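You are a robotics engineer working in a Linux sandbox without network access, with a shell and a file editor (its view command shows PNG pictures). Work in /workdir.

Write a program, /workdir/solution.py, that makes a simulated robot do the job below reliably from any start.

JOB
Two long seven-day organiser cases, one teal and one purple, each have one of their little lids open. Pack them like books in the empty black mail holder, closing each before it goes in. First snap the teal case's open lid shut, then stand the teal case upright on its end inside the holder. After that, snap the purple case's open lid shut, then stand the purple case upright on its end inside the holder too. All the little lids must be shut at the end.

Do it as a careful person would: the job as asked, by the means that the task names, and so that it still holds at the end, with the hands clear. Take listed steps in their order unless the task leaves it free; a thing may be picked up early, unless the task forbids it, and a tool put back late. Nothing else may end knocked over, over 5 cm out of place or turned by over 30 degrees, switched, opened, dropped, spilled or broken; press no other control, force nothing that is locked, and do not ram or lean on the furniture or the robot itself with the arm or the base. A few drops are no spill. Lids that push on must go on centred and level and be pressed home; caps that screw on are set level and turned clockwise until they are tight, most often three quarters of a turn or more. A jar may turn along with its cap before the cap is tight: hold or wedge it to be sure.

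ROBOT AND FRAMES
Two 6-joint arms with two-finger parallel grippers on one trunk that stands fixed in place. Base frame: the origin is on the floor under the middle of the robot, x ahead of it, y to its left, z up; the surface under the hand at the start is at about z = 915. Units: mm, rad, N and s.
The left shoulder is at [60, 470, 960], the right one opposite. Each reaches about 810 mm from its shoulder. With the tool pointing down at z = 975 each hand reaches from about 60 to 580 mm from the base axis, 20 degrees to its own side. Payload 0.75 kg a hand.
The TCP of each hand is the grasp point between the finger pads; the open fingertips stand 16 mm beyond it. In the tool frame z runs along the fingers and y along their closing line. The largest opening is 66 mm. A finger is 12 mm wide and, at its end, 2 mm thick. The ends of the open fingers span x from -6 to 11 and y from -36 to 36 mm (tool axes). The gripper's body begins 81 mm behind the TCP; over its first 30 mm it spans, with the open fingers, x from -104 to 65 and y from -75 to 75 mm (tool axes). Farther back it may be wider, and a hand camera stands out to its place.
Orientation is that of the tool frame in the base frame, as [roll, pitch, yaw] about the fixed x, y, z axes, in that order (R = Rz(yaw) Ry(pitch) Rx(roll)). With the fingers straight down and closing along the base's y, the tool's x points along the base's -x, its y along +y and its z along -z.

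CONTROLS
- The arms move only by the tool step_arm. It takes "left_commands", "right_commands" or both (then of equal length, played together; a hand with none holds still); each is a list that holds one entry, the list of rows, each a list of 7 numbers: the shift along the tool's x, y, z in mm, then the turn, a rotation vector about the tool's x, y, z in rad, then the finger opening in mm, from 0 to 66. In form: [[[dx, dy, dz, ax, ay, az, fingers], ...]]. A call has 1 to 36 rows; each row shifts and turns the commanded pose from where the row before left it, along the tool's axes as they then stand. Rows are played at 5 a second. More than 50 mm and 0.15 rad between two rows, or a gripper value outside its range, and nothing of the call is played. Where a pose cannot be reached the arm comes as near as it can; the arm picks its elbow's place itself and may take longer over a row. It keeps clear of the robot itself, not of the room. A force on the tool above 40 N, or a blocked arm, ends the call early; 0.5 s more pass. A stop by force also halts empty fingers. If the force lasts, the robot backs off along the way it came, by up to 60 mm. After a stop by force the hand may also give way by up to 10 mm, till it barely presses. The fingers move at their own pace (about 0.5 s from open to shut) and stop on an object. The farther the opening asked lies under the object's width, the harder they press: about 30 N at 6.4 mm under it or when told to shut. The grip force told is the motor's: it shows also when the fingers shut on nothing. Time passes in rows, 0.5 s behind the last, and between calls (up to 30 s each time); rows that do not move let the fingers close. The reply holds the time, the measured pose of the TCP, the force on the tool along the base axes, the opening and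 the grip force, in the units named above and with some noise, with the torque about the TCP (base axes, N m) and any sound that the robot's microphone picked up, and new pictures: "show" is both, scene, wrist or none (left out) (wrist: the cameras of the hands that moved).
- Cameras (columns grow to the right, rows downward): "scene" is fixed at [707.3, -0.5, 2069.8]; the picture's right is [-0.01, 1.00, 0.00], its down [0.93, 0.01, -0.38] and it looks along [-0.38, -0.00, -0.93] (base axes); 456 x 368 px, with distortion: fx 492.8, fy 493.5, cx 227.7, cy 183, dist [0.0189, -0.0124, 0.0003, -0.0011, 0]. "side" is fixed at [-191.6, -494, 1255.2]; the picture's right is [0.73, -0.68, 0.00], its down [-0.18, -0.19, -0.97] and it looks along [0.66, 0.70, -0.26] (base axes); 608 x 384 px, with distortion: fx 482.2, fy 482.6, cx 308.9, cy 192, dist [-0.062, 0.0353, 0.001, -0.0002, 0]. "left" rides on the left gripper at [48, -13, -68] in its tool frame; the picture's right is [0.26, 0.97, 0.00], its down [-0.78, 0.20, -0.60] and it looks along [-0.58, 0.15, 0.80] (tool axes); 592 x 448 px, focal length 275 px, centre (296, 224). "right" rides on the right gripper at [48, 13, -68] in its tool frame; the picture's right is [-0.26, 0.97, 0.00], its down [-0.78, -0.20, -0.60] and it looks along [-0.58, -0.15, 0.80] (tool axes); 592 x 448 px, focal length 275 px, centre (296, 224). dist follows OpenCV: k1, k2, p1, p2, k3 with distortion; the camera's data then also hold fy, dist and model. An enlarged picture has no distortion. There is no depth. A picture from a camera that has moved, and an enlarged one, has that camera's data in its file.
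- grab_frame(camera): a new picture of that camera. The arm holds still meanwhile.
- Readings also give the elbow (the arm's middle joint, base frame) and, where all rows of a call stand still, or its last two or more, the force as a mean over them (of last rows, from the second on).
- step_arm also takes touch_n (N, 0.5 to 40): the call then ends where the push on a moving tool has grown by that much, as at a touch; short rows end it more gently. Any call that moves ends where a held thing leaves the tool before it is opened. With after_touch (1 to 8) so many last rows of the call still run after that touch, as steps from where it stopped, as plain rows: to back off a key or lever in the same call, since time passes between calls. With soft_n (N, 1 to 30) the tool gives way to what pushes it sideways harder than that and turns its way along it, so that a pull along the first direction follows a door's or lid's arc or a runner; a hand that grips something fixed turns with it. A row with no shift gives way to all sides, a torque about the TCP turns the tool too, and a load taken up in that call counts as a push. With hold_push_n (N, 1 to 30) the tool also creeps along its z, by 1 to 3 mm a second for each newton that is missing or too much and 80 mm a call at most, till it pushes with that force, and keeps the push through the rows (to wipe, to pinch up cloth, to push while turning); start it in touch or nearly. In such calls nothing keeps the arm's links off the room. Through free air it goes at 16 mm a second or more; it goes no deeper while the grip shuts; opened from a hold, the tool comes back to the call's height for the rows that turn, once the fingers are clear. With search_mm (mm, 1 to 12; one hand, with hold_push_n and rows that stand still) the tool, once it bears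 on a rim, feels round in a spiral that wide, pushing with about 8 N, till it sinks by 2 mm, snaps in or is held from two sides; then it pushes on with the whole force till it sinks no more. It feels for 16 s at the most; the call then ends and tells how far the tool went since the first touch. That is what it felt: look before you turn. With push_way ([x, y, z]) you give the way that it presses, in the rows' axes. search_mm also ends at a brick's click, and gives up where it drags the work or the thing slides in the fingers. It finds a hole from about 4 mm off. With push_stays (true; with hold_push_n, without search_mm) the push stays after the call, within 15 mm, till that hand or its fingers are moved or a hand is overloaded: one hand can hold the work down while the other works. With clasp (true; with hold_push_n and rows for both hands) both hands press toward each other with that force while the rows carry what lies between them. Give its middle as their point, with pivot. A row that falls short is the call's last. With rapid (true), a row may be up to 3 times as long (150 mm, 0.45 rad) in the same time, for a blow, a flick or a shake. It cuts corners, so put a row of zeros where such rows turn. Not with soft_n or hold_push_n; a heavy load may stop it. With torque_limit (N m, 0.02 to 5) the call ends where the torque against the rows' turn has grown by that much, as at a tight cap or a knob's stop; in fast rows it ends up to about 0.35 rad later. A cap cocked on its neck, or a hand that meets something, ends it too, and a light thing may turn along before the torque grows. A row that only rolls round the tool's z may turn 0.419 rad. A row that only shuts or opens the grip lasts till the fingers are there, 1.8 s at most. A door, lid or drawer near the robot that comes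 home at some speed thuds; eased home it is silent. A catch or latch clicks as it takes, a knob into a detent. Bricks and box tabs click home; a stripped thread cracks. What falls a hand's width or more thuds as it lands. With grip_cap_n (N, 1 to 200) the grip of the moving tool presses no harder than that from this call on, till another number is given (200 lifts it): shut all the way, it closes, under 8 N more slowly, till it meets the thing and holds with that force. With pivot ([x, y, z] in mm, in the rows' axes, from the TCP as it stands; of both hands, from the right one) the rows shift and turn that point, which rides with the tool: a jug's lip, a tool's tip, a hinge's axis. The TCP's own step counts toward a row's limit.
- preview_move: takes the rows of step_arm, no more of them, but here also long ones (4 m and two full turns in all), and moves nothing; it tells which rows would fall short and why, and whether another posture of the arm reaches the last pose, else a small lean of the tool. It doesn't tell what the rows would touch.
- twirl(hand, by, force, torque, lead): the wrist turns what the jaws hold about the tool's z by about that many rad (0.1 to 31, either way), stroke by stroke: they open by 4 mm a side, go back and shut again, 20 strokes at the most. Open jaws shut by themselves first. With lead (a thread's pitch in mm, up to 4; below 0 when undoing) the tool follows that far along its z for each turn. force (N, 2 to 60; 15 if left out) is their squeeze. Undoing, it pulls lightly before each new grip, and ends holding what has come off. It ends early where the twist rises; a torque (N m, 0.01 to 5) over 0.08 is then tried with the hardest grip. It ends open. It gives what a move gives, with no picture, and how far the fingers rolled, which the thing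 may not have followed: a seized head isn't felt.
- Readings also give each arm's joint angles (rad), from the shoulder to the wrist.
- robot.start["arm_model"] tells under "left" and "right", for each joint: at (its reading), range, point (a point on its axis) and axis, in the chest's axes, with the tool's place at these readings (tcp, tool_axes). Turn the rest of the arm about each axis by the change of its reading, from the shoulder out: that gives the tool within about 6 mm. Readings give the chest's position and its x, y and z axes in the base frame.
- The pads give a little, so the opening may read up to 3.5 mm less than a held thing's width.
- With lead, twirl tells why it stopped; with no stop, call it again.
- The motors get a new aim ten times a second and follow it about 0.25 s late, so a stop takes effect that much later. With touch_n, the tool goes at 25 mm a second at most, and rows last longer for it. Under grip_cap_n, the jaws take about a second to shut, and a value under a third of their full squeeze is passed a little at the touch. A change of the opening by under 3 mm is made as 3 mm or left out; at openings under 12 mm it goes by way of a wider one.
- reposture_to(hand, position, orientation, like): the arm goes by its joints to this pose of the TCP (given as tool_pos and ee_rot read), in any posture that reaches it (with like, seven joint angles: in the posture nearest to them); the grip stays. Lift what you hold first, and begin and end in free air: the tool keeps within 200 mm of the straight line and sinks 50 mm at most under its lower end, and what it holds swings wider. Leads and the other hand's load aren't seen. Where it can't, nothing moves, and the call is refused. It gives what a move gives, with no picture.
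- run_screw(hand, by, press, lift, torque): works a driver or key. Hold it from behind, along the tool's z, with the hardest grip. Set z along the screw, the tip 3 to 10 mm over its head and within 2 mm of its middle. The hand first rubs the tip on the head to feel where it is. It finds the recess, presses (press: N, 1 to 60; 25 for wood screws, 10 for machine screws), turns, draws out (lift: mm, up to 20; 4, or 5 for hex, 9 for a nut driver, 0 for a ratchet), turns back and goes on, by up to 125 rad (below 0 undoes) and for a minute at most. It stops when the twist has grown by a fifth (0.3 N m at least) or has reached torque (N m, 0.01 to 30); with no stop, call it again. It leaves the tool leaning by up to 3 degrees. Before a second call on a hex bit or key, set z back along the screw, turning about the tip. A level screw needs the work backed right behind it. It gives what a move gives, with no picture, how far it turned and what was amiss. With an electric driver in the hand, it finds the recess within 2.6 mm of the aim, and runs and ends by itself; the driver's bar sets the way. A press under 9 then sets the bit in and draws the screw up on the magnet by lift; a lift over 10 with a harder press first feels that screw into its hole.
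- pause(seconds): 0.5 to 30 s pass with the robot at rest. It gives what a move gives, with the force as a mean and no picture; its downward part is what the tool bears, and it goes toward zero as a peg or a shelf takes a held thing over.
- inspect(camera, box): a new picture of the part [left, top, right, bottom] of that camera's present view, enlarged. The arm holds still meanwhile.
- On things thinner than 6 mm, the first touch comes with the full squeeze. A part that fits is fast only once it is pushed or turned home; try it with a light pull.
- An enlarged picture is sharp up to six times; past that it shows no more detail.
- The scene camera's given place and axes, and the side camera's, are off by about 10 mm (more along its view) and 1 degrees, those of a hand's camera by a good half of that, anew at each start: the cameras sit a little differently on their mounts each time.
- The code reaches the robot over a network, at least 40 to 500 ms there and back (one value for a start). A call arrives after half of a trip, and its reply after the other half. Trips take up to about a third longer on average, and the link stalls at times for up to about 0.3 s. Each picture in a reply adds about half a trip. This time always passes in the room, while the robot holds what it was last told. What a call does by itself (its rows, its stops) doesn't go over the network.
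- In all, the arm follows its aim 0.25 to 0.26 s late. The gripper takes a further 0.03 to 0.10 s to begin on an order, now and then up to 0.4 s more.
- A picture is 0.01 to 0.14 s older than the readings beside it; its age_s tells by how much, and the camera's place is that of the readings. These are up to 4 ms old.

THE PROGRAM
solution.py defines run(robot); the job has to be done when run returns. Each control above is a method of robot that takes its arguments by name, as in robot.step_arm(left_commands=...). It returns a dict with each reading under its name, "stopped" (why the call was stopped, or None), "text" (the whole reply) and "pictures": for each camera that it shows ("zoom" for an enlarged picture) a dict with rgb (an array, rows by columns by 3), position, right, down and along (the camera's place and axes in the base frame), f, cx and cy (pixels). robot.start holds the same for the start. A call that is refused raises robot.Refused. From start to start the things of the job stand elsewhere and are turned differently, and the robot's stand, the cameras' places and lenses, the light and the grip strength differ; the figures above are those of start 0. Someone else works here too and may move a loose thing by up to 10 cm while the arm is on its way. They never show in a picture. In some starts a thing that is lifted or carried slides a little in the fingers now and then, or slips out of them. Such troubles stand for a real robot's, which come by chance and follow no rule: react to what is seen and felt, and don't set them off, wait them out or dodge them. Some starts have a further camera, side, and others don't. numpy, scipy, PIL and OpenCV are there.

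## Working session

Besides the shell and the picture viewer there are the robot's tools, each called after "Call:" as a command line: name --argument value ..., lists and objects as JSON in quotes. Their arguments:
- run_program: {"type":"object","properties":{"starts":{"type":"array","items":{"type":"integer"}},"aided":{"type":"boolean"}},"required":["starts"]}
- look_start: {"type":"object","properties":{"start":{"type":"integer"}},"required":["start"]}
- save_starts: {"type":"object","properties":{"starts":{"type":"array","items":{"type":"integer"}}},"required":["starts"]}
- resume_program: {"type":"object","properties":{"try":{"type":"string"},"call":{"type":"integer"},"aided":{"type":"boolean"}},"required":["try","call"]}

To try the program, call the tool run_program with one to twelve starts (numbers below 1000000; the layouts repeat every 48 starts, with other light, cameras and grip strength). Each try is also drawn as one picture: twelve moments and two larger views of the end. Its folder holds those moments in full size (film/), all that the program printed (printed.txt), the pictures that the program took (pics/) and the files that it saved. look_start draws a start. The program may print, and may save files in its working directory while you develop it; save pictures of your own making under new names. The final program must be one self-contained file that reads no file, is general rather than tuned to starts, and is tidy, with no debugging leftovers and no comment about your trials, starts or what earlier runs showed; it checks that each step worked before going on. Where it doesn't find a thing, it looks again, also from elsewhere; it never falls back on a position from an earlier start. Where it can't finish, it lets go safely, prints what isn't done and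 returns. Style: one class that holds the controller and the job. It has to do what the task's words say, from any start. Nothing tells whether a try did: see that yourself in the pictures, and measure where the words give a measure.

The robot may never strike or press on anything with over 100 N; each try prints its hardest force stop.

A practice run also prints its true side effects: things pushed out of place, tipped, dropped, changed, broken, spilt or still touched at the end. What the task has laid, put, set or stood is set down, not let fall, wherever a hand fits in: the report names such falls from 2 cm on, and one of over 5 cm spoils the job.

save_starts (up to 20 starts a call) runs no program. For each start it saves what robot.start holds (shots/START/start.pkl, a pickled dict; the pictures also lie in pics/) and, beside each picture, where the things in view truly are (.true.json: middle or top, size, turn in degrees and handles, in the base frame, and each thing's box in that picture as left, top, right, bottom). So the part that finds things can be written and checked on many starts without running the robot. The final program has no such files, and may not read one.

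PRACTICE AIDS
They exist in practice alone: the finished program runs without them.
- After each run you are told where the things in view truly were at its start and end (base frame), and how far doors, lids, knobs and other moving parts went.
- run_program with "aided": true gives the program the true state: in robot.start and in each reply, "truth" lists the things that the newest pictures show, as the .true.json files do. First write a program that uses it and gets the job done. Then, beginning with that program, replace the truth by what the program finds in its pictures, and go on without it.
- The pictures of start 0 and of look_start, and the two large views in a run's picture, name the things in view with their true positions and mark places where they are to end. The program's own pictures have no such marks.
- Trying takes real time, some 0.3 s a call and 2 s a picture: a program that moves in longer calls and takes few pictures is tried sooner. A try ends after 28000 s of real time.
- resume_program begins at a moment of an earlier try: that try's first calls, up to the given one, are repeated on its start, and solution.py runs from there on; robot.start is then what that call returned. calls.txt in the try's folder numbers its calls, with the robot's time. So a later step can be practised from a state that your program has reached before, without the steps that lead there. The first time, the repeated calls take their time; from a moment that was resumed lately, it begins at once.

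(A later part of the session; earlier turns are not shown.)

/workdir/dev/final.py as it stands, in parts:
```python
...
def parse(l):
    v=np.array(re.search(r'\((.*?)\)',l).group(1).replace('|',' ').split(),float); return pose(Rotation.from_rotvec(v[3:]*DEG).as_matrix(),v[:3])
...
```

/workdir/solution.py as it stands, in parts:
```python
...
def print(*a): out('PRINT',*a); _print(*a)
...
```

Call:
run_program --starts '[577,584,586,587,588,592,593,600,603,604,616,621]' --aided false

```text
start 577: the program ran to its end; ended at 622 s after 312 calls; force stops 0; side effects: none; picture: runs/027_start577/film.png
truly, at the start (base frame, mm): wednesday lid middle [515.0, 84.0, 971.0], turned to 70.0 degrees (shut 0.0, open 110.0); pill organiser middle [508.0, 95.0, 928.0], turned -151.0 degrees; mail holder top [392.0, 138.0, 919.0], turned 45.0 degrees; spare friday lid middle [570.0, 22.0, 971.0], turned to 70.0 degrees (shut 0.0, open 110.0); pill organiser middle [555.0, -46.0, 928.0], turned 67.0 degrees; mail holder middle [392.0, 138.0, 1040.0], turned 45.0 degrees; saturday lid middle [415.0, 53.0, 943.0], turned to -0.0 degrees (shut 0.0, open 110.0); friday lid middle [445.0, 69.0, 943.0], turned to -0.0 degrees (shut 0.0, open 110.0); thursday lid middle [475.0, 86.0, 943.0], turned to -0.0 degrees (shut 0.0, open 110.0); spare sunday lid middle [523.0, -143.0, 943.0], turned to -0.0 degrees (shut 0.0, open 110.0); spare monday lid middle [536.0, -112.0, 943.0], turned to -0.0 degrees (shut 0.0, open 110.0); spare tuesday lid middle [549.0, -80.0, 943.0], turned to -0.0 degrees (shut 0.0, open 110.0); spare wednesday lid middle [563.0, -49.0, 943.0], turned to -0.0 degrees (shut 0.0, open 110.0); tuesday lid middle [534.0, 119.0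, 943.0], turned to -0.0 degrees (shut 0.0, open 110.0); spare thursday lid middle [576.0, -18.0, 943.0], turned to -0.0 degrees (shut 0.0, open 110.0); monday lid middle [564.0, 136.0, 943.0], turned to -0.0 degrees (shut 0.0, open 110.0)
truly, at the end (base frame, mm): wednesday lid middle [415.0, 147.0, 1038.0], turned to 0.0 degrees (shut 0.0, open 110.0); pill organiser middle [405.0, 162.0, 1038.0], turned 142.0 degrees; spare friday lid middle [372.0, 96.0, 970.0], turned to 0.0 degrees (shut 0.0, open 110.0); pill organiser middle [376.0, 113.0, 1038.0], turned -36.0 degrees; spare monday lid middle [372.0, 96.0, 1106.0], turned to 0.0 degrees (shut 0.0, open 110.0); spare sunday lid middle [372.0, 96.0, 1140.0], turned to 0.0 degrees (shut 0.0, open 110.0); spare tuesday lid middle [372.0, 96.0, 1072.0], turned to 0.0 degrees (shut 0.0, open 110.0)
truly, parts that move: wednesday lid turns from 0 (shut) to 110 (open) degrees: 70 at the start, -0 to 70 on the way, 0 at the end; spare friday lid turns from 0 (shut) to 110 (open) degrees: 70 at the start, -0 to 70 on the way, 0 at the end; saturday lid turns from 0 (shut) to 110 (open) degrees: -0 at the start, -0 to -0 on the way, -0 at the end; friday lid turns from 0 (shut) to 110 (open) degrees: -0 at the start, -0 to -0 on the way, 0 at the end; thursday lid turns from 0 (shut) to 110 (open) degrees: -0 at the start, -0 to -0 on the way, 0 at the end; spare sunday lid turns from 0 (shut) to 110 (open) degrees: -0 at the start, -0 to -0 on the way, 0 at the end; spare monday lid turns from 0 (shut) to 110 (open) degrees: -0 at the start, -0 to -0 on the way, 0 at the end; spare tuesday lid turns from 0 (shut) to 110 (open) degrees: -0 at the start, -0 to -0 on the way, 0 at the end

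start 584: the program ran to its end; ended at 918 s after 450 calls; force stops 0; side effects: none; picture: runs/027_start584/film.png
truly, at the start (base frame, mm): wednesday lid middle [312.0, 169.0, 971.0], turned to 70.0 degrees (shut 0.0, open 110.0); pill organiser middle [304.0, 178.0, 928.0], turned -138.0 degrees; mail holder top [216.0, 244.0, 919.0], turned 45.0 degrees; spare friday lid middle [321.0, 30.0, 971.0], turned to 70.0 degrees (shut 0.0, open 110.0); pill organiser middle [380.0, 67.0, 928.0], turned -158.0 degrees; supper plan note middle [456.0, 541.0, 1100.0], turned -45.0 degrees; leaf magnet middle [453.0, 538.0, 1213.0], turned -45.0 degrees; sunday lid middle [375.0, 252.0, 943.0], turned to -0.0 degrees (shut 0.0, open 110.0); pizza magnet middle [592.0, 401.0, 1105.0], turned -45.0 degrees; mail holder middle [216.0, 244.0, 1040.0], turned 45.0 degrees; plumber magnet middle [596.0, 398.0, 1185.0], turned -45.0 degrees; monday lid middle [349.0, 230.0, 943.0], turned to -0.0 degrees (shut 0.0, open 110.0); lawn magnet middle [589.0, 405.0, 1025.0], turned -45.0 degrees; tuesday lid middle [324.0, 207.0, 943.0], turned to -0.0 degrees (shut 0.0, open 110.0); melon magnet middle [486.0, 508.0, 1345.0], turned -45.0 degrees; thursday lid middle [273.0, 162.0, 943.0], turned to -0.0 degrees (shut 0.0, open 110.0)
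truly, at the end (base frame, mm): wednesday lid middle [263.0, 288.0, 1038.0], turned to 0.0 degrees (shut 0.0, open 110.0); pill organiser middle [269.0, 271.0, 1038.0], turned -42.0 degrees; mail holder top [216.0, 244.0, 919.0], turned 45.0 degrees; spare friday lid middle [181.0, 194.0, 1106.0], turned to 0.0 degrees (shut 0.0, open 110.0); pill organiser middle [167.0, 205.0, 1038.0], turned 140.0 degrees; spare saturday lid middle [181.0, 194.0, 1140.0], turned to 0.0 degrees (shut 0.0, open 110.0); spare thursday lid middle [181.0, 194.0, 1072.0], turned to 0.0 degrees (shut 0.0, open 110.0); spare wednesday lid middle [181.0, 194.0, 1038.0], turned to 0.0 degrees (shut 0.0, open 110.0); spare tuesday lid middle [181.0, 194.0, 1004.0], turned to 0.0 degrees (shut 0.0, open 110.0); mail holder middle [216.0, 244.0, 1040.0], turned 45.0 degrees; spare monday lid middle [181.0, 194.0, 970.0], turned to 0.0 degrees (shut 0.0, open 110.0); monday lid middle [263.0, 288.0, 1106.0], turned to 0.0 degrees (shut 0.0, open 110.0); sunday lid middle [263.0, 288.0, 1140.0], turned to 0.0 degrees (shut 0.0, open 110.0); tuesday lid middle [263.0, 288.0, 1072.0], turned to 0.0 degrees (shut 0.0, open 110.0); spare sunday lid middle [181.0, 194.0, 936.0], turned to 0.0 degrees (shut 0.0, open 110.0); thursday lid middle [263.0, 288.0, 1004.0], turned to 0.0 degrees (shut 0.0, open 110.0)
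truly, parts that move: wednesday lid turns from 0 (shut) to 110 (open) degrees: 70 at the start, -0 to 70 on the way, 0 at the end; spare friday lid turns from 0 (shut) to 110 (open) degrees: 70 at the start, -0 to 70 on the way, 0 at the end; sunday lid turns from 0 (shut) to 110 (open) degrees: -0 at the start, -0 to -0 on the way, 0 at the end; monday lid turns from 0 (shut) to 110 (open) degrees: -0 at the start, -0 to 0.1 on the way, 0 at the end; tuesday lid turns from 0 (shut) to 110 (open) degrees: -0 at the start, -0 to -0 on the way, 0 at the end; thursday lid turns from 0 (shut) to 110 (open) degrees: -0 at the start, -0 to -0 on the way, 0 at the end; friday lid turns from 0 (shut) to 110 (open) degrees: -0 at the start, -0 to -0 on the way, 0 at the end; saturday lid turns from 0 (shut) to 110 (open) degrees: -0 at the start, -0 to -0 on the way, 0 at the end

start 586: the program ran to its end; ended at 666 s after 360 calls; force stops 1, the hardest at 40 N; side effects: none; picture: runs/027_start586/film.png
truly, at the start (base frame, mm): wednesday lid middle [335.0, 159.0, 971.0], turned to 70.0 degrees (shut 0.0, open 110.0); pill organiser middle [342.0, 148.0, 928.0], turned 31.0 degrees; mail holder top [251.0, 209.0, 919.0], turned 45.0 degrees; spare friday lid middle [455.0, 104.0, 971.0], turned to 70.0 degrees (shut 0.0, open 110.0); pill organiser middle [414.0, 48.0, 928.0], turned 44.0 degrees; spare sunday lid middle [347.0, -29.0, 943.0], turned to -0.0 degrees (shut 0.0, open 110.0); mail holder middle [251.0, 209.0, 1040.0], turned 45.0 degrees; spare monday lid middle [371.0, -5.0, 943.0], turned to -0.0 degrees (shut 0.0, open 110.0); spare tuesday lid middle [396.0, 19.0, 943.0], turned to -0.0 degrees (shut 0.0, open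 110.0); sunday lid middle [258.0, 89.0, 943.0], turned to -0.0 degrees (shut 0.0, open 110.0); monday lid middle [287.0, 106.0, 943.0], turned to -0.0 degrees (shut 0.0, open 110.0); spare wednesday lid middle [420.0, 42.0, 943.0], turned to -0.0 degrees (shut 0.0, open 110.0); tuesday lid middle [316.0, 123.0, 943.0], turned to -0.0 degrees (shut 0.0, open 110.0); spare thursday lid middle [445.0, 66.0, 943.0], turned to -0.0 degrees (shut 0.0, open 110.0); thursday lid middle [375.0, 158.0, 943.0], turned to -0.0 degrees (shut 0.0, open 110.0); friday lid middle [404.0, 175.0, 943.0], turned to -0.0 degrees (shut 0.0, open 110.0)
truly, at the end (base frame, mm): wednesday lid middle [275.0, 211.0, 1038.0], turned to 0.0 degrees (shut 0.0, open 110.0); pill organiser middle [279.0, 228.0, 1038.0], turned -29.0 degrees; mail holder top [251.0, 209.0, 919.0], turned 45.0 degrees; spare friday lid middle [222.0, 145.0, 970.0], turned to 0.0 degrees (shut 0.0, open 110.0); pill organiser middle [220.0, 162.0, 1038.0], turned -159.0 degrees; spare sunday lid middle [223.0, 145.0, 1140.0], turned to 0.0 degrees (shut 0.0, open 110.0); spare monday lid middle [223.0, 145.0, 1106.0], turned to 0.0 degrees (shut 0.0, open 110.0); spare tuesday lid middle [223.0, 145.0, 1072.0], turned to 0.0 degrees (shut 0.0, open 110.0); mail holder middle [251.0, 209.0, 1040.0], turned 45.0 degrees; spare wednesday lid middle [223.0, 145.0, 1038.0], turned to 0.0 degrees (shut 0.0, open 110.0); sunday lid middle [275.0, 211.0, 1140.0], turned to -0.0 degrees (shut 0.0, open 110.0); monday lid middle [275.0, 211.0, 1106.0], turned to 0.0 degrees (shut 0.0, open 110.0); tuesday lid middle [275.0, 211.0, 1072.0], turned to 0.0 degrees (shut 0.0, open 110.0); spare thursday lid middle [223.0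, 145.0, 1004.0], turned to 0.0 degrees (shut 0.0, open 110.0); thursday lid middle [275.0, 211.0, 1004.0], turned to 0.0 degrees (shut 0.0, open 110.0); friday lid middle [275.0, 211.0, 970.0], turned to 0.0 degrees (shut 0.0, open 110.0)
truly, parts that move: wednesday lid turns from 0 (shut) to 110 (open) degrees: 70 at the start, 0 to 70 on the way, 0 at the end; spare friday lid turns from 0 (shut) to 110 (open) degrees: 70 at the start, -0 to 70 on the way, 0 at the end; spare sunday lid turns from 0 (shut) to 110 (open) degrees: -0 at the start, -0 to -0 on the way, 0 at the end; spare monday lid turns from 0 (shut) to 110 (open) degrees: -0 at the start, -0 to -0 on the way, 0 at the end; spare tuesday lid turns from 0 (shut) to 110 (open) degrees: -0 at the start, -0 to -0 on the way, 0 at the end; sunday lid turns from 0 (shut) to 110 (open) degrees: -0 at the start, -0 to -0 on the way, -0 at the end; monday lid turns from 0 (shut) to 110 (open) degrees: -0 at the start, -0 to -0 on the way, 0 at the end; spare wednesday lid turns from 0 (shut) to 110 (open) degrees: -0 at the start, -0 to -0 on the way, 0 at the end

start 587: the program ran to its end; ended at 629 s after 330 calls; force stops 0; side effects: none; picture: runs/027_start587/film.png
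truly, at the start (base frame, mm): wednesday lid middle [392.0, 284.0, 971.0], turned to 70.0 degrees (shut 0.0, open 110.0); pill organiser middle [400.0, 274.0, 928.0], turned 39.0 degrees; mail holder top [216.0, 244.0, 919.0], turned 45.0 degrees; spare friday lid middle [438.0, 123.0, 971.0], turned to 70.0 degrees (shut 0.0, open 110.0); pill organiser middle [395.0, 69.0, 928.0], turned 40.0 degrees; supper plan note middle [456.0, 541.0, 1100.0], turned -45.0 degrees; pizza magnet middle [592.0, 401.0, 1105.0], turned -45.0 degrees; friday lid middle [458.0, 310.0, 943.0], turned to -0.0 degrees (shut 0.0, open 110.0); saturday lid middle [485.0, 332.0, 943.0], turned to -0.0 degrees (shut 0.0, open 110.0); thursday lid middle [432.0, 289.0, 943.0], turned to -0.0 degrees (shut 0.0, open 110.0); lawn magnet middle [589.0, 405.0, 1025.0], turned -45.0 degrees; plumber magnet middle [596.0, 398.0, 1185.0], turned -45.0 degrees; tuesday lid middle [379.0, 247.0, 943.0], turned to -0.0 degrees (shut 0.0, open 110.0); monday lid middle [352.0, 225.0, 943.0], turned to -0.0 degrees (shut 0.0, open 110.0); sunday lid middle [326.0, 204.0, 943.0], turned to -0.0 degrees (shut 0.0, open 110.0); mail holder middle [216.0, 244.0, 1040.0], turned 45.0 degrees
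truly, at the end (base frame, mm): wednesday lid middle [256.0, 280.0, 1038.0], turned to 0.0 degrees (shut 0.0, open 110.0); pill organiser middle [272.0, 275.0, 1038.0], turned 135.0 degrees; mail holder top [216.0, 244.0, 919.0], turned 45.0 degrees; spare friday lid middle [198.0, 201.0, 970.0], turned to 0.0 degrees (shut 0.0, open 110.0); pill organiser middle [202.0, 218.0, 1038.0], turned -42.0 degrees; spare monday lid middle [198.0, 201.0, 1106.0], turned to 0.0 degrees (shut 0.0, open 110.0); spare sunday lid middle [198.0, 201.0, 1140.0], turned to 0.0 degrees (shut 0.0, open 110.0); spare tuesday lid middle [198.0, 201.0, 1072.0], turned to 0.0 degrees (shut 0.0, open 110.0); spare wednesday lid middle [198.0, 201.0, 1038.0], turned to 0.0 degrees (shut 0.0, open 110.0); mail holder middle [216.0, 244.0, 1040.0], turned 45.0 degrees; spare thursday lid middle [198.0, 201.0, 1004.0], turned to 0.0 degrees (shut 0.0, open 110.0); friday lid middle [256.0, 280.0, 1106.0], turned to 0.0 degrees (shut 0.0, open 110.0); saturday lid middle [256.0, 280.0, 1140.0], turned to 0.0 degrees (shut 0.0, open 110.0); thursday lid middle [256.0, 280.0, 1072.0], turned to 0.0 degrees (shut 0.0, open 110.0); tuesday lid middle [256.0, 280.0, 1004.0], turned to 0.0 degrees (shut 0.0, open 110.0); spare saturday lid middle [198.0, 201.0, 936.0], turned to 0.0 degrees (shut 0.0, open 110.0)
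truly, parts that move: wednesday lid turns from 0 (shut) to 110 (open) degrees: 70 at the start, -0 to 70 on the way, 0 at the end; spare friday lid turns from 0 (shut) to 110 (open) degrees: 70 at the start, -0 to 70 on the way, 0 at the end; friday lid turns from 0 (shut) to 110 (open) degrees: -0 at the start, -0 to -0 on the way, 0 at the end; saturday lid turns from 0 (shut) to 110 (open) degrees: -0 at the start, -0 to -0 on the way, 0 at the end; thursday lid turns from 0 (shut) to 110 (open) degrees: -0 at the start, -0 to -0 on the way, 0 at the end; tuesday lid turns from 0 (shut) to 110 (open) degrees: -0 at the start, -0 to -0 on the way, 0 at the end; monday lid turns from 0 (shut) to 110 (open) degrees: -0 at the start, -0 to -0 on the way, 0 at the end; sunday lid turns from 0 (shut) to 110 (open) degrees: -0 at the start, -0 to -0 on the way, 0 at the end

start 588: the program ran to its end; ended at 558 s after 293 calls; force stops 2, the hardest at 40 N; side effects: none; picture: runs/027_start588/film.png
truly, at the start (base frame, mm): wednesday lid middle [352.0, 237.0, 971.0], turned to 70.0 degrees (shut 0.0, open 110.0); pill organiser middle [359.0, 226.0, 928.0], turned 35.0 degrees; mail holder top [216.0, 244.0, 919.0], turned 45.0 degrees; spare friday lid middle [446.0, 182.0, 971.0], turned to 70.0 degrees (shut 0.0, open 110.0); pill organiser middle [414.0, 120.0, 928.0], turned 52.0 degrees; mail holder middle [216.0, 244.0, 1040.0], turned 45.0 degrees; thursday lid middle [392.0, 239.0, 943.0], turned to -0.0 degrees (shut 0.0, open 110.0); friday lid middle [419.0, 259.0, 943.0], turned to -0.0 degrees (shut 0.0, open 110.0); tuesday lid middle [336.0, 200.0, 943.0], turned to -0.0 degrees (shut 0.0, open 110.0); saturday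 lid middle [447.0, 278.0, 943.0], turned to -0.0 degrees (shut 0.0, open 110.0); monday lid middle [308.0, 180.0, 943.0], turned to -0.0 degrees (shut 0.0, open 110.0); supper plan note middle [456.0, 541.0, 1100.0], turned -45.0 degrees; sunday lid middle [281.0, 161.0, 943.0], turned to -0.0 degrees (shut 0.0, open 110.0); pizza magnet middle [592.0, 401.0, 1105.0], turned -45.0 degrees; spare saturday lid middle [483.0, 196.0, 943.0], turned to -0.0 degrees (shut 0.0, open 110.0); spare thursday lid middle [442.0, 142.0, 943.0], turned to -0.0 degrees (shut 0.0, open 110.0)
truly, at the end (base frame, mm): wednesday lid middle [254.0, 283.0, 1038.0], turned to 0.0 degrees (shut 0.0, open 110.0); pill organiser middle [270.0, 277.0, 1038.0], turned 135.0 degrees; mail holder top [216.0, 244.0, 919.0], turned 45.0 degrees; spare friday lid middle [195.0, 207.0, 970.0], turned to 0.0 degrees (shut 0.0, open 110.0); pill organiser middle [199.0, 224.0, 1038.0], turned -43.0 degrees; spare monday lid middle [195.0, 207.0, 1106.0], turned to 0.0 degrees (shut 0.0, open 110.0); spare sunday lid middle [195.0, 207.0, 1140.0], turned to 0.0 degrees (shut 0.0, open 110.0); spare tuesday lid middle [195.0, 207.0, 1072.0], turned to 0.0 degrees (shut 0.0, open 110.0); spare wednesday lid middle [195.0, 207.0, 1038.0], turned to 0.0 degrees (shut 0.0, open 110.0); mail holder middle [216.0, 244.0, 1040.0], turned 45.0 degrees; spare thursday lid middle [195.0, 207.0, 1004.0], turned to 0.0 degrees (shut 0.0, open 110.0); friday lid middle [254.0, 283.0, 1106.0], turned to 0.0 degrees (shut 0.0, open 110.0); saturday lid middle [254.0, 283.0, 1140.0], turned to 0.0 degrees (shut 0.0, open 110.0); thursday lid middle [254.0, 283.0, 1072.0], turned to 0.0 degrees (shut 0.0, open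 110.0); tuesday lid middle [254.0, 283.0, 1004.0], turned to 0.0 degrees (shut 0.0, open 110.0); spare saturday lid middle [195.0, 207.0, 936.0], turned to 0.0 degrees (shut 0.0, open 110.0)
truly, parts that move: wednesday lid turns from 0 (shut) to 110 (open) degrees: 70 at the start, -0 to 70 on the way, 0 at the end; spare friday lid turns from 0 (shut) to 110 (open) degrees: 70 at the start, -0 to 70 on the way, 0 at the end; thursday lid turns from 0 (shut) to 110 (open) degrees: -0 at the start, -0 to -0 on the way, 0 at the end; friday lid turns from 0 (shut) to 110 (open) degrees: -0 at the start, -0 to 0.1 on the way, 0 at the end; tuesday lid turns from 0 (shut) to 110 (open) degrees: -0 at the start, -0 to -0 on the way, 0 at the end; saturday lid turns from 0 (shut) to 110 (open) degrees: -0 at the start, -0 to -0 on the way, 0 at the end; monday lid turns from 0 (shut) to 110 (open) degrees: -0 at the start, -0 to -0 on the way, 0 at the end; sunday lid turns from 0 (shut) to 110 (open) degrees: -0 at the start, -0 to -0 on the way, 0 at the end
setback: the right arm has met something

start 592: the program ran to its end; ended at 663 s after 397 calls; force stops 0; side effects: none; picture: runs/027_start592/film.png
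truly, at the start (base frame, mm): wednesday lid middle [317.0, 204.0, 971.0], turned to 70.0 degrees (shut 0.0, open 110.0); pill organiser middle [312.0, 216.0, 928.0], turned -156.0 degrees; spare friday lid middle [371.0, 99.0, 971.0], turned to 70.0 degrees (shut 0.0, open 110.0); pill organiser middle [410.0, 156.0, 928.0], turned -135.0 degrees; supper plan note middle [456.0, 612.0, 1100.0], turned -45.0 degrees; pizza magnet middle [592.0, 472.0, 1105.0], turned -45.0 degrees; leaf magnet middle [453.0, 608.0, 1213.0], turned -45.0 degrees; lawn magnet middle [589.0, 476.0, 1025.0], turned -45.0 degrees; plumber magnet middle [596.0, 469.0, 1185.0], turned -45.0 degrees; mail holder middle [216.0, 315.0, 1040.0], turned 45.0 degrees; sunday lid middle [402.0, 265.0, 943.0], turned to -0.0 degrees (shut 0.0, open 110.0); monday lid middle [371.0, 251.0, 943.0], turned to -0.0 degrees (shut 0.0, open 110.0); tuesday lid middle [340.0, 237.0, 943.0], turned to -0.0 degrees (shut 0.0, open 110.0); spare sunday lid middle [476.0, 233.0, 943.0], turned to -0.0 degrees (shut 0.0, open 110.0); bath salts jar middle [622.0, 318.0, 1010.0], turned -115.0 degrees; spare monday lid middle [452.0, 209.0, 943.0], turned to -0.0 degrees (shut 0.0, open 110.0)
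truly, at the end (base frame, mm): wednesday lid middle [250.0, 321.0, 1038.0], turned to 0.0 degrees (shut 0.0, open 110.0); pill organiser middle [233.0, 326.0, 1038.0], turned 144.0 degrees; spare friday lid middle [180.0, 264.0, 1106.0], turned to 0.0 degrees (shut 0.0, open 110.0); pill organiser middle [171.0, 279.0, 1038.0], turned 147.0 degrees; spare saturday lid middle [180.0, 264.0, 1140.0], turned to 0.0 degrees (shut 0.0, open 110.0); spare thursday lid middle [180.0, 264.0, 1072.0], turned to 0.0 degrees (shut 0.0, open 110.0); spare wednesday lid middle [180.0, 264.0, 1038.0], turned to 0.0 degrees (shut 0.0, open 110.0); spare tuesday lid middle [180.0, 264.0, 1004.0], turned to 0.0 degrees (shut 0.0, open 110.0); spare monday lid middle [180.0, 264.0, 970.0], turned to 0.0 degrees (shut 0.0, open 110.0); mail holder middle [216.0, 315.0, 1040.0], turned 45.0 degrees; saturday lid middle [250.0, 321.0, 1140.0], turned to 0.0 degrees (shut 0.0, open 110.0); friday lid middle [250.0, 321.0, 1106.0], turned to 0.0 degrees (shut 0.0, open 110.0); thursday lid middle [250.0, 321.0, 1072.0], turned to 0.0 degrees (shut 0.0, open 110.0); spare sunday lid middle [180.0, 264.0, 936.0], turned to 0.0 degrees (shut 0.0, open 110.0); tuesday lid middle [250.0, 321.0, 1004.0], turned to 0.0 degrees (shut 0.0, open 110.0); monday lid middle [250.0, 321.0, 970.0], turned to 0.0 degrees (shut 0.0, open 110.0)
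truly, parts that move: wednesday lid turns from 0 (shut) to 110 (open) degrees: 70 at the start, -0 to 70 on the way, 0 at the end; spare friday lid turns from 0 (shut) to 110 (open) degrees: 70 at the start, -0 to 70 on the way, 0 at the end; sunday lid turns from 0 (shut) to 110 (open) degrees: -0 at the start, -0 to -0 on the way, 0 at the end; monday lid turns from 0 (shut) to 110 (open) degrees: -0 at the start, -0 to -0 on the way, 0 at the end; tuesday lid turns from 0 (shut) to 110 (open) degrees: -0 at the start, -0 to -0 on the way, 0 at the end; spare sunday lid turns from 0 (shut) to 110 (open) degrees: -0 at the start, -0 to -0 on the way, 0 at the end; spare monday lid turns from 0 (shut) to 110 (open) degrees: -0 at the start, -0 to -0 on the way, 0 at the end; thursday lid turns from 0 (shut) to 110 (open) degrees: -0 at the start, -0 to -0 on the way, 0 at the end

start 593: the program ran to its end; ended at 859 s after 458 calls; force stops 0; side effects: none; picture: runs/027_start593/film.png
truly, at the start (base frame, mm): wednesday lid middle [366.0, 227.0, 971.0], turned to 70.0 degrees (shut 0.0, open 110.0); pill organiser middle [371.0, 216.0, 928.0], turned 24.0 degrees; mail holder top [286.0, 315.0, 919.0], turned 45.0 degrees; spare friday lid middle [498.0, 193.0, 971.0], turned to 70.0 degrees (shut 0.0, open 110.0); pill organiser middle [465.0, 132.0, 928.0], turned 51.0 degrees; mail holder middle [286.0, 315.0, 1040.0], turned 45.0 degrees; supper plan note middle [527.0, 612.0, 1100.0], turned -45.0 degrees; leaf magnet middle [523.0, 608.0, 1213.0], turned -45.0 degrees; pizza magnet middle [663.0, 472.0, 1105.0], turned -45.0 degrees; saturday lid middle [468.0, 249.0, 943.0], turned to -0.0 degrees (shut 0.0, open 110.0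); plumber magnet middle [667.0, 469.0, 1185.0], turned -45.0 degrees; friday lid middle [437.0, 235.0, 943.0], turned to -0.0 degrees (shut 0.0, open 110.0); thursday lid middle [406.0, 222.0, 943.0], turned to -0.0 degrees (shut 0.0, open 110.0); lawn magnet middle [660.0, 476.0, 1025.0], turned -45.0 degrees; melon magnet middle [557.0, 578.0, 1345.0], turned -45.0 degrees; tuesday lid middle [343.0, 195.0, 943.0], turned to -0.0 degrees (shut 0.0, open 110.0)
truly, at the end (base frame, mm): wednesday lid middle [335.0, 340.0, 1038.0], turned to 0.0 degrees (shut 0.0, open 110.0); pill organiser middle [330.0, 356.0, 1038.0], turned -43.0 degrees; mail holder top [286.0, 315.0, 919.0], turned 45.0 degrees; spare friday lid middle [272.0, 267.0, 970.0], turned to 0.0 degrees (shut 0.0, open 110.0); pill organiser middle [270.0, 284.0, 1038.0], turned 36.0 degrees; spare monday lid middle [272.0, 267.0, 1106.0], turned to 0.0 degrees (shut 0.0, open 110.0); spare sunday lid middle [272.0, 267.0, 1140.0], turned to 0.0 degrees (shut 0.0, open 110.0); spare tuesday lid middle [272.0, 267.0, 1072.0], turned to 0.0 degrees (shut 0.0, open 110.0); spare wednesday lid middle [272.0, 267.0, 1038.0], turned to 0.0 degrees (shut 0.0, open 110.0); spare thursday lid middle [272.0, 267.0, 1004.0], turned to 0.0 degrees (shut 0.0, open 110.0); mail holder middle [286.0, 315.0, 1040.0], turned 45.0 degrees; spare saturday lid middle [272.0, 267.0, 936.0], turned to -0.0 degrees (shut 0.0, open 110.0); monday lid middle [335.0, 340.0, 1106.0], turned to 0.0 degrees (shut 0.0, open 110.0); sunday lid middle [335.0, 340.0, 1140.0], turned to 0.0 degrees (shut 0.0, open 110.0); tuesday lid middle [335.0, 340.0, 1072.0], turned to 0.0 degrees (shut 0.0, open 110.0); thursday lid middle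 [335.0, 340.0, 1004.0], turned to 0.0 degrees (shut 0.0, open 110.0)
truly, parts that move: wednesday lid turns from 0 (shut) to 110 (open) degrees: 70 at the start, -0 to 70 on the way, 0 at the end; spare friday lid turns from 0 (shut) to 110 (open) degrees: 70 at the start, -0 to 70.1 on the way, 0 at the end; saturday lid turns from 0 (shut) to 110 (open) degrees: -0 at the start, -0 to -0 on the way, 0 at the end; friday lid turns from 0 (shut) to 110 (open) degrees: -0 at the start, -0 to -0 on the way, 0 at the end; thursday lid turns from 0 (shut) to 110 (open) degrees: -0 at the start, -0 to -0 on the way, 0 at the end; tuesday lid turns from 0 (shut) to 110 (open) degrees: -0 at the start, -0 to -0 on the way, 0 at the end; monday lid turns from 0 (shut) to 110 (open) degrees: -0 at the start, -0 to -0 on the way, 0 at the end; sunday lid turns from 0 (shut) to 110 (open) degrees: -0 at the start, -0 to -0 on the way, 0 at the end
setback: the purple case has not followed the fingers

start 600: the program ran to its end; ended at 807 s after 461 calls; force stops 0; side effects: none; picture: runs/027_start600/film.png
truly, at the start (base frame, mm): wednesday lid middle [533.0, 154.0, 971.0], turned to 70.0 degrees (shut 0.0, open 110.0); pill organiser middle [528.0, 165.0, 928.0], turned -154.0 degrees; mail holder top [322.0, 138.0, 919.0], turned 45.0 degrees; spare friday lid middle [439.0, -85.0, 971.0], turned to 70.0 degrees (shut 0.0, open 110.0); pill organiser middle [485.0, -34.0, 928.0], turned -143.0 degrees; mail holder middle [322.0, 138.0, 1040.0], turned 45.0 degrees; spare saturday lid middle [399.0, -89.0, 943.0], turned to -0.0 degrees (shut 0.0, open 110.0); saturday lid middle [432.0, 129.0, 943.0], turned to -0.0 degrees (shut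 0.0, open 110.0); friday lid middle [463.0, 143.0, 943.0], turned to -0.0 degrees (shut 0.0, open 110.0); spare thursday lid middle [453.0, -48.0, 943.0], turned to -0.0 degrees (shut 0.0, open 110.0); thursday lid middle [493.0, 158.0, 943.0], turned to -0.0 degrees (shut 0.0, open 110.0); spare wednesday lid middle [480.0, -27.0, 943.0], turned to -0.0 degrees (shut 0.0, open 110.0); spare tuesday lid middle [507.0, -7.0, 943.0], turned to -0.0 degrees (shut 0.0, open 110.0); tuesday lid middle [555.0, 188.0, 943.0], turned to -0.0 degrees (shut 0.0, open 110.0); spare monday lid middle [534.0, 14.0, 943.0], turned to -0.0 degrees (shut 0.0, open 110.0); monday lid middle [585.0, 202.0, 943.0], turned to -0.0 degrees (shut 0.0, open 110.0)
truly, at the end (base frame, mm): wednesday lid middle [346.0, 138.0, 1038.0], turned to 0.0 degrees (shut 0.0, open 110.0); pill organiser middle [350.0, 155.0, 1038.0], turned -31.0 degrees; spare friday lid middle [290.0, 86.0, 1106.0], turned to 0.0 degrees (shut 0.0, open 110.0); pill organiser middle [276.0, 97.0, 1038.0], turned 95.0 degrees; spare saturday lid middle [290.0, 86.0, 1140.0], turned to 0.0 degrees (shut 0.0, open 110.0); spare thursday lid middle [290.0, 86.0, 1072.0], turned to 0.0 degrees (shut 0.0, open 110.0); spare wednesday lid middle [290.0, 86.0, 1038.0], turned to 0.0 degrees (shut 0.0, open 110.0); mail holder middle [322.0, 138.0, 1040.0], turned 45.0 degrees; spare tuesday lid middle [290.0, 86.0, 1004.0], turned to -0.0 degrees (shut 0.0, open 110.0); sunday lid middle [346.0, 138.0, 1140.0], turned to 0.0 degrees (shut 0.0, open 110.0); monday lid middle [346.0, 138.0, 1106.0], turned to 0.0 degrees (shut 0.0, open 110.0); spare monday lid middle [290.0, 86.0, 970.0], turned to 0.0 degrees (shut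 0.0, open 110.0); tuesday lid middle [346.0, 138.0, 1072.0], turned to -0.0 degrees (shut 0.0, open 110.0); spare sunday lid middle [290.0, 86.0, 936.0], turned to 0.0 degrees (shut 0.0, open 110.0); thursday lid middle [346.0, 138.0, 1004.0], turned to 0.0 degrees (shut 0.0, open 110.0); friday lid middle [346.0, 138.0, 970.0], turned to 0.0 degrees (shut 0.0, open 110.0)
truly, parts that move: wednesday lid turns from 0 (shut) to 110 (open) degrees: 70 at the start, -0 to 70.3 on the way, 0 at the end; spare friday lid turns from 0 (shut) to 110 (open) degrees: 70 at the start, -0 to 70 on the way, 0 at the end; spare saturday lid turns from 0 (shut) to 110 (open) degrees: -0 at the start, -0 to -0 on the way, 0 at the end; saturday lid turns from 0 (shut) to 110 (open) degrees: -0 at the start, -0 to -0 on the way, 0 at the end; friday lid turns from 0 (shut) to 110 (open) degrees: -0 at the start, -0 to -0 on the way, 0 at the end; spare thursday lid turns from 0 (shut) to 110 (open) degrees: -0 at the start, -0 to -0 on the way, 0 at the end; thursday lid turns from 0 (shut) to 110 (open) degrees: -0 at the start, -0 to -0 on the way, 0 at the end; spare wednesday lid turns from 0 (shut) to 110 (open) degrees: -0 at the start, -0 to -0 on the way, 0 at the end

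start 603: the program ran to its end; ended at 611 s after 314 calls; force stops 0; side effects: none; picture: runs/027_start603/film.png
truly, at the start (base frame, mm): wednesday lid middle [509.0, -90.0, 971.0], turned to 70.0 degrees (shut 0.0, open 110.0); pill organiser middle [511.0, -77.0, 928.0], turned 172.0 degrees; mail holder top [375.0, 20.0, 919.0], turned 0.0 degrees; spare friday lid middle [417.0, -259.0, 971.0], turned to 70.0 degrees (shut 0.0, open 110.0); pill organiser middle [468.0, -212.0, 928.0], turned -148.0 degrees; spare saturday lid middle [377.0, -259.0, 943.0], turned to -0.0 degrees (shut 0.0, open 110.0); sun lotion tube middle [405.0, -365.0, 965.0], turned -155.0 degrees; hand cream tube middle [470.0, -345.0, 982.0], turned -165.0 degrees; spare thursday lid middle [435.0, -223.0, 943.0], turned to -0.0 degrees (shut 0.0, open 110.0); spare wednesday lid middle [464.0, -205.0, 943.0], turned to -0.0 degrees (shut 0.0, open 110.0); craft glue bottle middle [455.0, -450.0, 990.0], turned 180.0 degrees; spare tuesday lid middle [492.0, -187.0, 943.0], turned to -0.0 degrees (shut 0.0, open 110.0); spare monday lid middle [521.0, -169.0, 943.0], turned to -0.0 degrees (shut 0.0, open 110.0); saturday lid middle [411.0, -55.0, 943.0], turned to -0.0 degrees (shut 0.0, open 110.0); friday lid middle [445.0, -60.0, 943.0], turned to -0.0 degrees (shut 0.0, open 110.0); spare sunday lid middle [550.0, -151.0, 943.0], turned to -0.0 degrees (shut 0.0, open 110.0)
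truly, at the end (base frame, mm): wednesday lid middle [345.0, 3.0, 1038.0], turned to 0.0 degrees (shut 0.0, open 110.0); pill organiser middle [336.0, 18.0, 1038.0], turned 89.0 degrees; mail holder top [375.0, 20.0, 919.0], turned 0.0 degrees; spare friday lid middle [428.0, 5.0, 970.0], turned to 0.0 degrees (shut 0.0, open 110.0); pill organiser middle [433.0, 22.0, 1038.0], turned -88.0 degrees; friday lid middle [345.0, 3.0, 1106.0], turned to 0.0 degrees (shut 0.0, open 110.0); saturday lid middle [345.0, 3.0, 1140.0], turned to 0.0 degrees (shut 0.0, open 110.0); thursday lid middle [345.0, 3.0, 1072.0], turned to 0.0 degrees (shut 0.0, open 110.0); tuesday lid middle [345.0, 3.0, 1004.0], turned to 0.0 degrees (shut 0.0, open 110.0)
truly, parts that move: wednesday lid turns from 0 (shut) to 110 (open) degrees: 70 at the start, -0 to 70 on the way, 0 at the end; spare friday lid turns from 0 (shut) to 110 (open) degrees: 70 at the start, -0 to 70 on the way, 0 at the end; spare saturday lid turns from 0 (shut) to 110 (open) degrees: -0 at the start, -0 to -0 on the way, 0 at the end; spare thursday lid turns from 0 (shut) to 110 (open) degrees: -0 at the start, -0 to -0 on the way, 0 at the end; spare wednesday lid turns from 0 (shut) to 110 (open) degrees: -0 at the start, -0 to -0 on the way, 0 at the end; spare tuesday lid turns from 0 (shut) to 110 (open) degrees: -0 at the start, -0 to -0 on the way, 0 at the end; spare monday lid turns from 0 (shut) to 110 (open) degrees: -0 at the start, -0 to -0 on the way, 0 at the end; saturday lid turns from 0 (shut) to 110 (open) degrees: -0 at the start, -0 to -0 on the way, 0 at the end

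start 604: the program ran to its end; ended at 576 s after 296 calls; force stops 1, the hardest at 40 N; side effects: none; picture: runs/027_start604/film.png
truly, at the start (base frame, mm): wednesday lid middle [384.0, 180.0, 971.0], turned to 70.0 degrees (shut 0.0, open 110.0); pill organiser middle [375.0, 189.0, 928.0], turned -137.0 degrees; mail holder top [216.0, 244.0, 919.0], turned 45.0 degrees; spare friday lid middle [371.0, 28.0, 971.0], turned to 70.0 degrees (shut 0.0, open 110.0); pill organiser middle [410.0, 85.0, 928.0], turned -135.0 degrees; supper plan note middle [456.0, 541.0, 1100.0], turned -45.0 degrees; leaf magnet middle [453.0, 538.0, 1213.0], turned -45.0 degrees; sunday lid middle [444.0, 265.0, 943.0], turned to -0.0 degrees (shut 0.0, open 110.0); pizza magnet middle [592.0, 401.0, 1105.0], turned -45.0 degrees; monday lid middle [419.0, 241.0, 943.0], turned to -0.0 degrees (shut 0.0, open 110.0); lawn magnet middle [589.0, 405.0, 1025.0], turned -45.0 degrees; tuesday lid middle [395.0, 218.0, 943.0], turned to -0.0 degrees (shut 0.0, open 110.0); plumber magnet middle [596.0, 398.0, 1185.0], turned -45.0 degrees; mail holder middle [216.0, 244.0, 1040.0], turned 45.0 degrees; thursday lid middle [345.0, 171.0, 943.0], turned to -0.0 degrees (shut 0.0, open 110.0); friday lid middle [320.0, 148.0, 943.0], turned to -0.0 degrees (shut 0.0, open 110.0)
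truly, at the end (base frame, mm): wednesday lid middle [238.0, 257.0, 1038.0], turned to 0.0 degrees (shut 0.0, open 110.0); pill organiser middle [229.0, 272.0, 1038.0], turned 144.0 degrees; mail holder top [216.0, 244.0, 919.0], turned 45.0 degrees; spare friday lid middle [182.0, 196.0, 1106.0], turned to -0.0 degrees (shut 0.0, open 110.0); pill organiser middle [168.0, 207.0, 1038.0], turned 143.0 degrees; spare saturday lid middle [182.0, 196.0, 1140.0], turned to 0.0 degrees (shut 0.0, open 110.0); spare thursday lid middle [182.0, 196.0, 1072.0], turned to -0.0 degrees (shut 0.0, open 110.0); spare wednesday lid middle [182.0, 196.0, 1038.0], turned to 0.0 degrees (shut 0.0, open 110.0); spare tuesday lid middle [182.0, 196.0, 1004.0], turned to 0.0 degrees (shut 0.0, open 110.0); friday lid middle [238.0, 257.0, 1106.0], turned to 0.0 degrees (shut 0.0, open 110.0); saturday lid middle [238.0, 257.0, 1140.0], turned to 0.0 degrees (shut 0.0, open 110.0); mail holder middle [216.0, 244.0, 1040.0], turned 45.0 degrees; thursday lid middle [238.0, 257.0, 1072.0], turned to 0.0 degrees (shut 0.0, open 110.0); spare monday lid middle [182.0, 196.0, 970.0], turned to 0.0 degrees (shut 0.0, open 110.0); tuesday lid middle [238.0, 257.0, 1004.0], turned to 0.0 degrees (shut 0.0, open 110.0); spare sunday lid middle [182.0, 196.0, 936.0], turned to 0.0 degrees (shut 0.0, open 110.0)
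truly, parts that move: wednesday lid turns from 0 (shut) to 110 (open) degrees: 70 at the start, -0 to 70 on the way, 0 at the end; spare friday lid turns from 0 (shut) to 110 (open) degrees: 70 at the start, -0 to 70 on the way, -0 at the end; sunday lid turns from 0 (shut) to 110 (open) degrees: -0 at the start, -0 to -0 on the way, 0 at the end; monday lid turns from 0 (shut) to 110 (open) degrees: -0 at the start, -0 to -0 on the way, 0 at the end; tuesday lid turns from 0 (shut) to 110 (open) degrees: -0 at the start, -0 to -0 on the way, 0 at the end; thursday lid turns from 0 (shut) to 110 (open) degrees: -0 at the start, -0 to -0 on the way, 0 at the end; friday lid turns from 0 (shut) to 110 (open) degrees: -0 at the start, -0 to -0 on the way, 0 at the end; saturday lid turns from 0 (shut) to 110 (open) degrees: -0 at the start, -0 to -0 on the way, 0 at the end

start 616: the program ran to its end; ended at 674 s after 341 calls; force stops 0; side effects: none; picture: runs/027_start616/film.png
truly, at the start (base frame, mm): wednesday lid middle [305.0, 273.0, 971.0], turned to 70.0 degrees (shut 0.0, open 110.0); pill organiser middle [315.0, 266.0, 928.0], turned 55.0 degrees; mail holder top [216.0, 315.0, 919.0], turned 45.0 degrees; spare friday lid middle [396.0, 168.0, 971.0], turned to 70.0 degrees (shut 0.0, open 110.0); pill organiser middle [443.0, 218.0, 928.0], turned -144.0 degrees; leaf magnet middle [453.0, 608.0, 1213.0], turned -45.0 degrees; mail holder middle [216.0, 315.0, 1040.0], turned 45.0 degrees; supper plan note middle [456.0, 612.0, 1100.0], turned -45.0 degrees; saturday lid middle [381.0, 345.0, 943.0], turned to -0.0 degrees (shut 0.0, open 110.0); friday lid middle [361.0, 317.0, 943.0], turned to -0.0 degrees (shut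 0.0, open 110.0); thursday lid middle [342.0, 289.0, 943.0], turned to -0.0 degrees (shut 0.0, open 110.0); pizza magnet middle [592.0, 472.0, 1105.0], turned -45.0 degrees; plumber magnet middle [596.0, 469.0, 1185.0], turned -45.0 degrees; tuesday lid middle [303.0, 233.0, 943.0], turned to -0.0 degrees (shut 0.0, open 110.0); lawn magnet middle [589.0, 476.0, 1025.0], turned -45.0 degrees; monday lid middle [283.0, 206.0, 943.0], turned to -0.0 degrees (shut 0.0, open 110.0)
truly, at the end (base frame, mm): wednesday lid middle [210.0, 278.0, 1038.0], turned to 0.0 degrees (shut 0.0, open 110.0); pill organiser middle [193.0, 283.0, 1038.0], turned 130.0 degrees; mail holder top [216.0, 314.0, 919.0], turned 45.0 degrees; spare friday lid middle [255.0, 351.0, 1106.0], turned to 0.0 degrees (shut 0.0, open 110.0); pill organiser middle [271.0, 346.0, 1038.0], turned 136.0 degrees; friday lid middle [210.0, 278.0, 1106.0], turned to 0.0 degrees (shut 0.0, open 110.0); saturday lid middle [210.0, 278.0, 1140.0], turned to 0.0 degrees (shut 0.0, open 110.0); thursday lid middle [210.0, 278.0, 1072.0], turned to 0.0 degrees (shut 0.0, open 110.0); mail holder middle [216.0, 314.0, 1040.0], turned 45.0 degrees; tuesday lid middle [210.0, 278.0, 1004.0], turned to 0.0 degrees (shut 0.0, open 110.0); monday lid middle [210.0, 278.0, 970.0], turned to 0.0 degrees (shut 0.0, open 110.0); spare saturday lid middle [255.0, 351.0, 1140.0], turned to 0.0 degrees (shut 0.0, open 110.0); spare thursday lid middle [255.0, 351.0, 1072.0], turned to 0.0 degrees (shut 0.0, open 110.0); spare wednesday lid middle [255.0, 351.0, 1038.0], turned to 0.0 degrees (shut 0.0, open 110.0); sunday lid middle [210.0, 278.0, 936.0], turned to -0.0 degrees (shut 0.0, open 110.0); spare tuesday lid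 middle [255.0, 351.0, 1004.0], turned to 0.0 degrees (shut 0.0, open 110.0)
truly, parts that move: wednesday lid turns from 0 (shut) to 110 (open) degrees: 70 at the start, -0 to 70 on the way, 0 at the end; spare friday lid turns from 0 (shut) to 110 (open) degrees: 70 at the start, -0 to 70 on the way, 0 at the end; saturday lid turns from 0 (shut) to 110 (open) degrees: -0 at the start, -0 to -0 on the way, 0 at the end; friday lid turns from 0 (shut) to 110 (open) degrees: -0 at the start, -0 to -0 on the way, 0 at the end; thursday lid turns from 0 (shut) to 110 (open) degrees: -0 at the start, -0 to -0 on the way, 0 at the end; tuesday lid turns from 0 (shut) to 110 (open) degrees: -0 at the start, -0 to -0 on the way, 0 at the end; monday lid turns from 0 (shut) to 110 (open) degrees: -0 at the start, -0 to -0 on the way, 0 at the end; sunday lid turns from 0 (shut) to 110 (open) degrees: -0 at the start, -0 to -0 on the way, -0 at the end

start 621: the program ran to its end; ended at 715 s after 321 calls; force stops 0; side effects: none; picture: runs/027_start621/film.png
truly, at the start (base frame, mm): wednesday lid middle [356.0, 133.0, 971.0], turned to 70.0 degrees (shut 0.0, open 110.0); pill organiser middle [347.0, 142.0, 928.0], turned -136.0 degrees; mail holder top [216.0, 244.0, 919.0], turned 45.0 degrees; spare friday lid middle [371.0, 28.0, 971.0], turned to 70.0 degrees (shut 0.0, open 110.0); pill organiser middle [410.0, 85.0, 928.0], turned -135.0 degrees; mail holder middle [216.0, 244.0, 1040.0], turned 45.0 degrees; monday lid middle [391.0, 195.0, 943.0], turned to -0.0 degrees (shut 0.0, open 110.0); tuesday lid middle [366.0, 172.0, 943.0], turned to -0.0 degrees (shut 0.0, open 110.0); sunday lid middle [415.0, 219.0, 943.0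], turned to -0.0 degrees (shut 0.0, open 110.0); thursday lid middle [317.0, 125.0, 943.0], turned to -0.0 degrees (shut 0.0, open 110.0); friday lid middle [292.0, 101.0, 943.0], turned to -0.0 degrees (shut 0.0, open 110.0); spare monday lid middle [452.0, 139.0, 943.0], turned to -0.0 degrees (shut 0.0, open 110.0); spare tuesday lid middle [428.0, 115.0, 943.0], turned to -0.0 degrees (shut 0.0, open 110.0); saturday lid middle [268.0, 78.0, 943.0], turned to -0.0 degrees (shut 0.0, open 110.0); spare sunday lid middle [476.0, 163.0, 943.0], turned to -0.0 degrees (shut 0.0, open 110.0); spare wednesday lid middle [404.0, 91.0, 943.0], turned to -0.0 degrees (shut 0.0, open 110.0)
truly, at the end (base frame, mm): wednesday lid middle [260.0, 287.0, 1038.0], turned to 0.0 degrees (shut 0.0, open 110.0); pill organiser middle [265.0, 270.0, 1038.0], turned -41.0 degrees; spare friday lid middle [184.0, 188.0, 1106.0], turned to 0.0 degrees (shut 0.0, open 110.0); pill organiser middle [171.0, 199.0, 1038.0], turned -155.0 degrees; spare saturday lid middle [184.0, 188.0, 1140.0], turned to 0.0 degrees (shut 0.0, open 110.0); spare thursday lid middle [185.0, 188.0, 1072.0], turned to 0.0 degrees (shut 0.0, open 110.0); spare wednesday lid middle [185.0, 188.0, 1038.0], turned to 0.0 degrees (shut 0.0, open 110.0); spare tuesday lid middle [185.0, 188.0, 1004.0], turned to 0.0 degrees (shut 0.0, open 110.0); mail holder middle [216.0, 244.0, 1040.0], turned 45.0 degrees; spare monday lid middle [185.0, 188.0, 970.0], turned to 0.0 degrees (shut 0.0, open 110.0); monday lid middle [260.0, 287.0, 1106.0], turned to 0.0 degrees (shut 0.0, open 110.0); sunday lid middle [260.0, 287.0, 1140.0], turned to 0.0 degrees (shut 0.0, open 110.0); tuesday lid middle [260.0, 287.0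, 1072.0], turned to 0.0 degrees (shut 0.0, open 110.0); spare sunday lid middle [185.0, 188.0, 936.0], turned to 0.0 degrees (shut 0.0, open 110.0); thursday lid middle [260.0, 287.0, 1004.0], turned to 0.0 degrees (shut 0.0, open 110.0); friday lid middle [260.0, 287.0, 970.0], turned to 0.0 degrees (shut 0.0, open 110.0)
truly, parts that move: wednesday lid turns from 0 (shut) to 110 (open) degrees: 70 at the start, -0 to 70 on the way, 0 at the end; spare friday lid turns from 0 (shut) to 110 (open) degrees: 70 at the start, -0 to 70 on the way, 0 at the end; monday lid turns from 0 (shut) to 110 (open) degrees: -0 at the start, -0 to -0 on the way, 0 at the end; tuesday lid turns from 0 (shut) to 110 (open) degrees: -0 at the start, -0 to -0 on the way, 0 at the end; sunday lid turns from 0 (shut) to 110 (open) degrees: -0 at the start, -0 to -0 on the way, 0 at the end; thursday lid turns from 0 (shut) to 110 (open) degrees: -0 at the start, -0 to -0 on the way, 0 at the end; friday lid turns from 0 (shut) to 110 (open) degrees: -0 at the start, -0 to -0 on the way, 0 at the end; spare monday lid turns from 0 (shut) to 110 (open) degrees: -0 at the start, -0 to -0 on the way, 0 at the end
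```

```bash
cd /workdir && cat src/mk.sh && src/mk.sh && wc -l solution.py && grep -n -i -E "trace|debug|truth|pickle|trial" solution.py; awk 'length>120' solution.py | wc -l; python -c "import ast;ast.parse(open('solution.py').read());print('ok')"; diff -r src /tmp/src_v22 | head; grep -n -E "open\(|np\.load|np\.save|imwrite|imread" solution.py
```

```text
#!/bin/bash
# mk.sh [trace]
cd /workdir; cat src/geometry.py src/vision.py src/planning.py src/job.py > solution.py
for x in "$@"; do cat dev/$x.py >> solution.py; done
python -c "compile(open('solution.py').read(),'s','exec')"
2122 solution.py
0
ok
```

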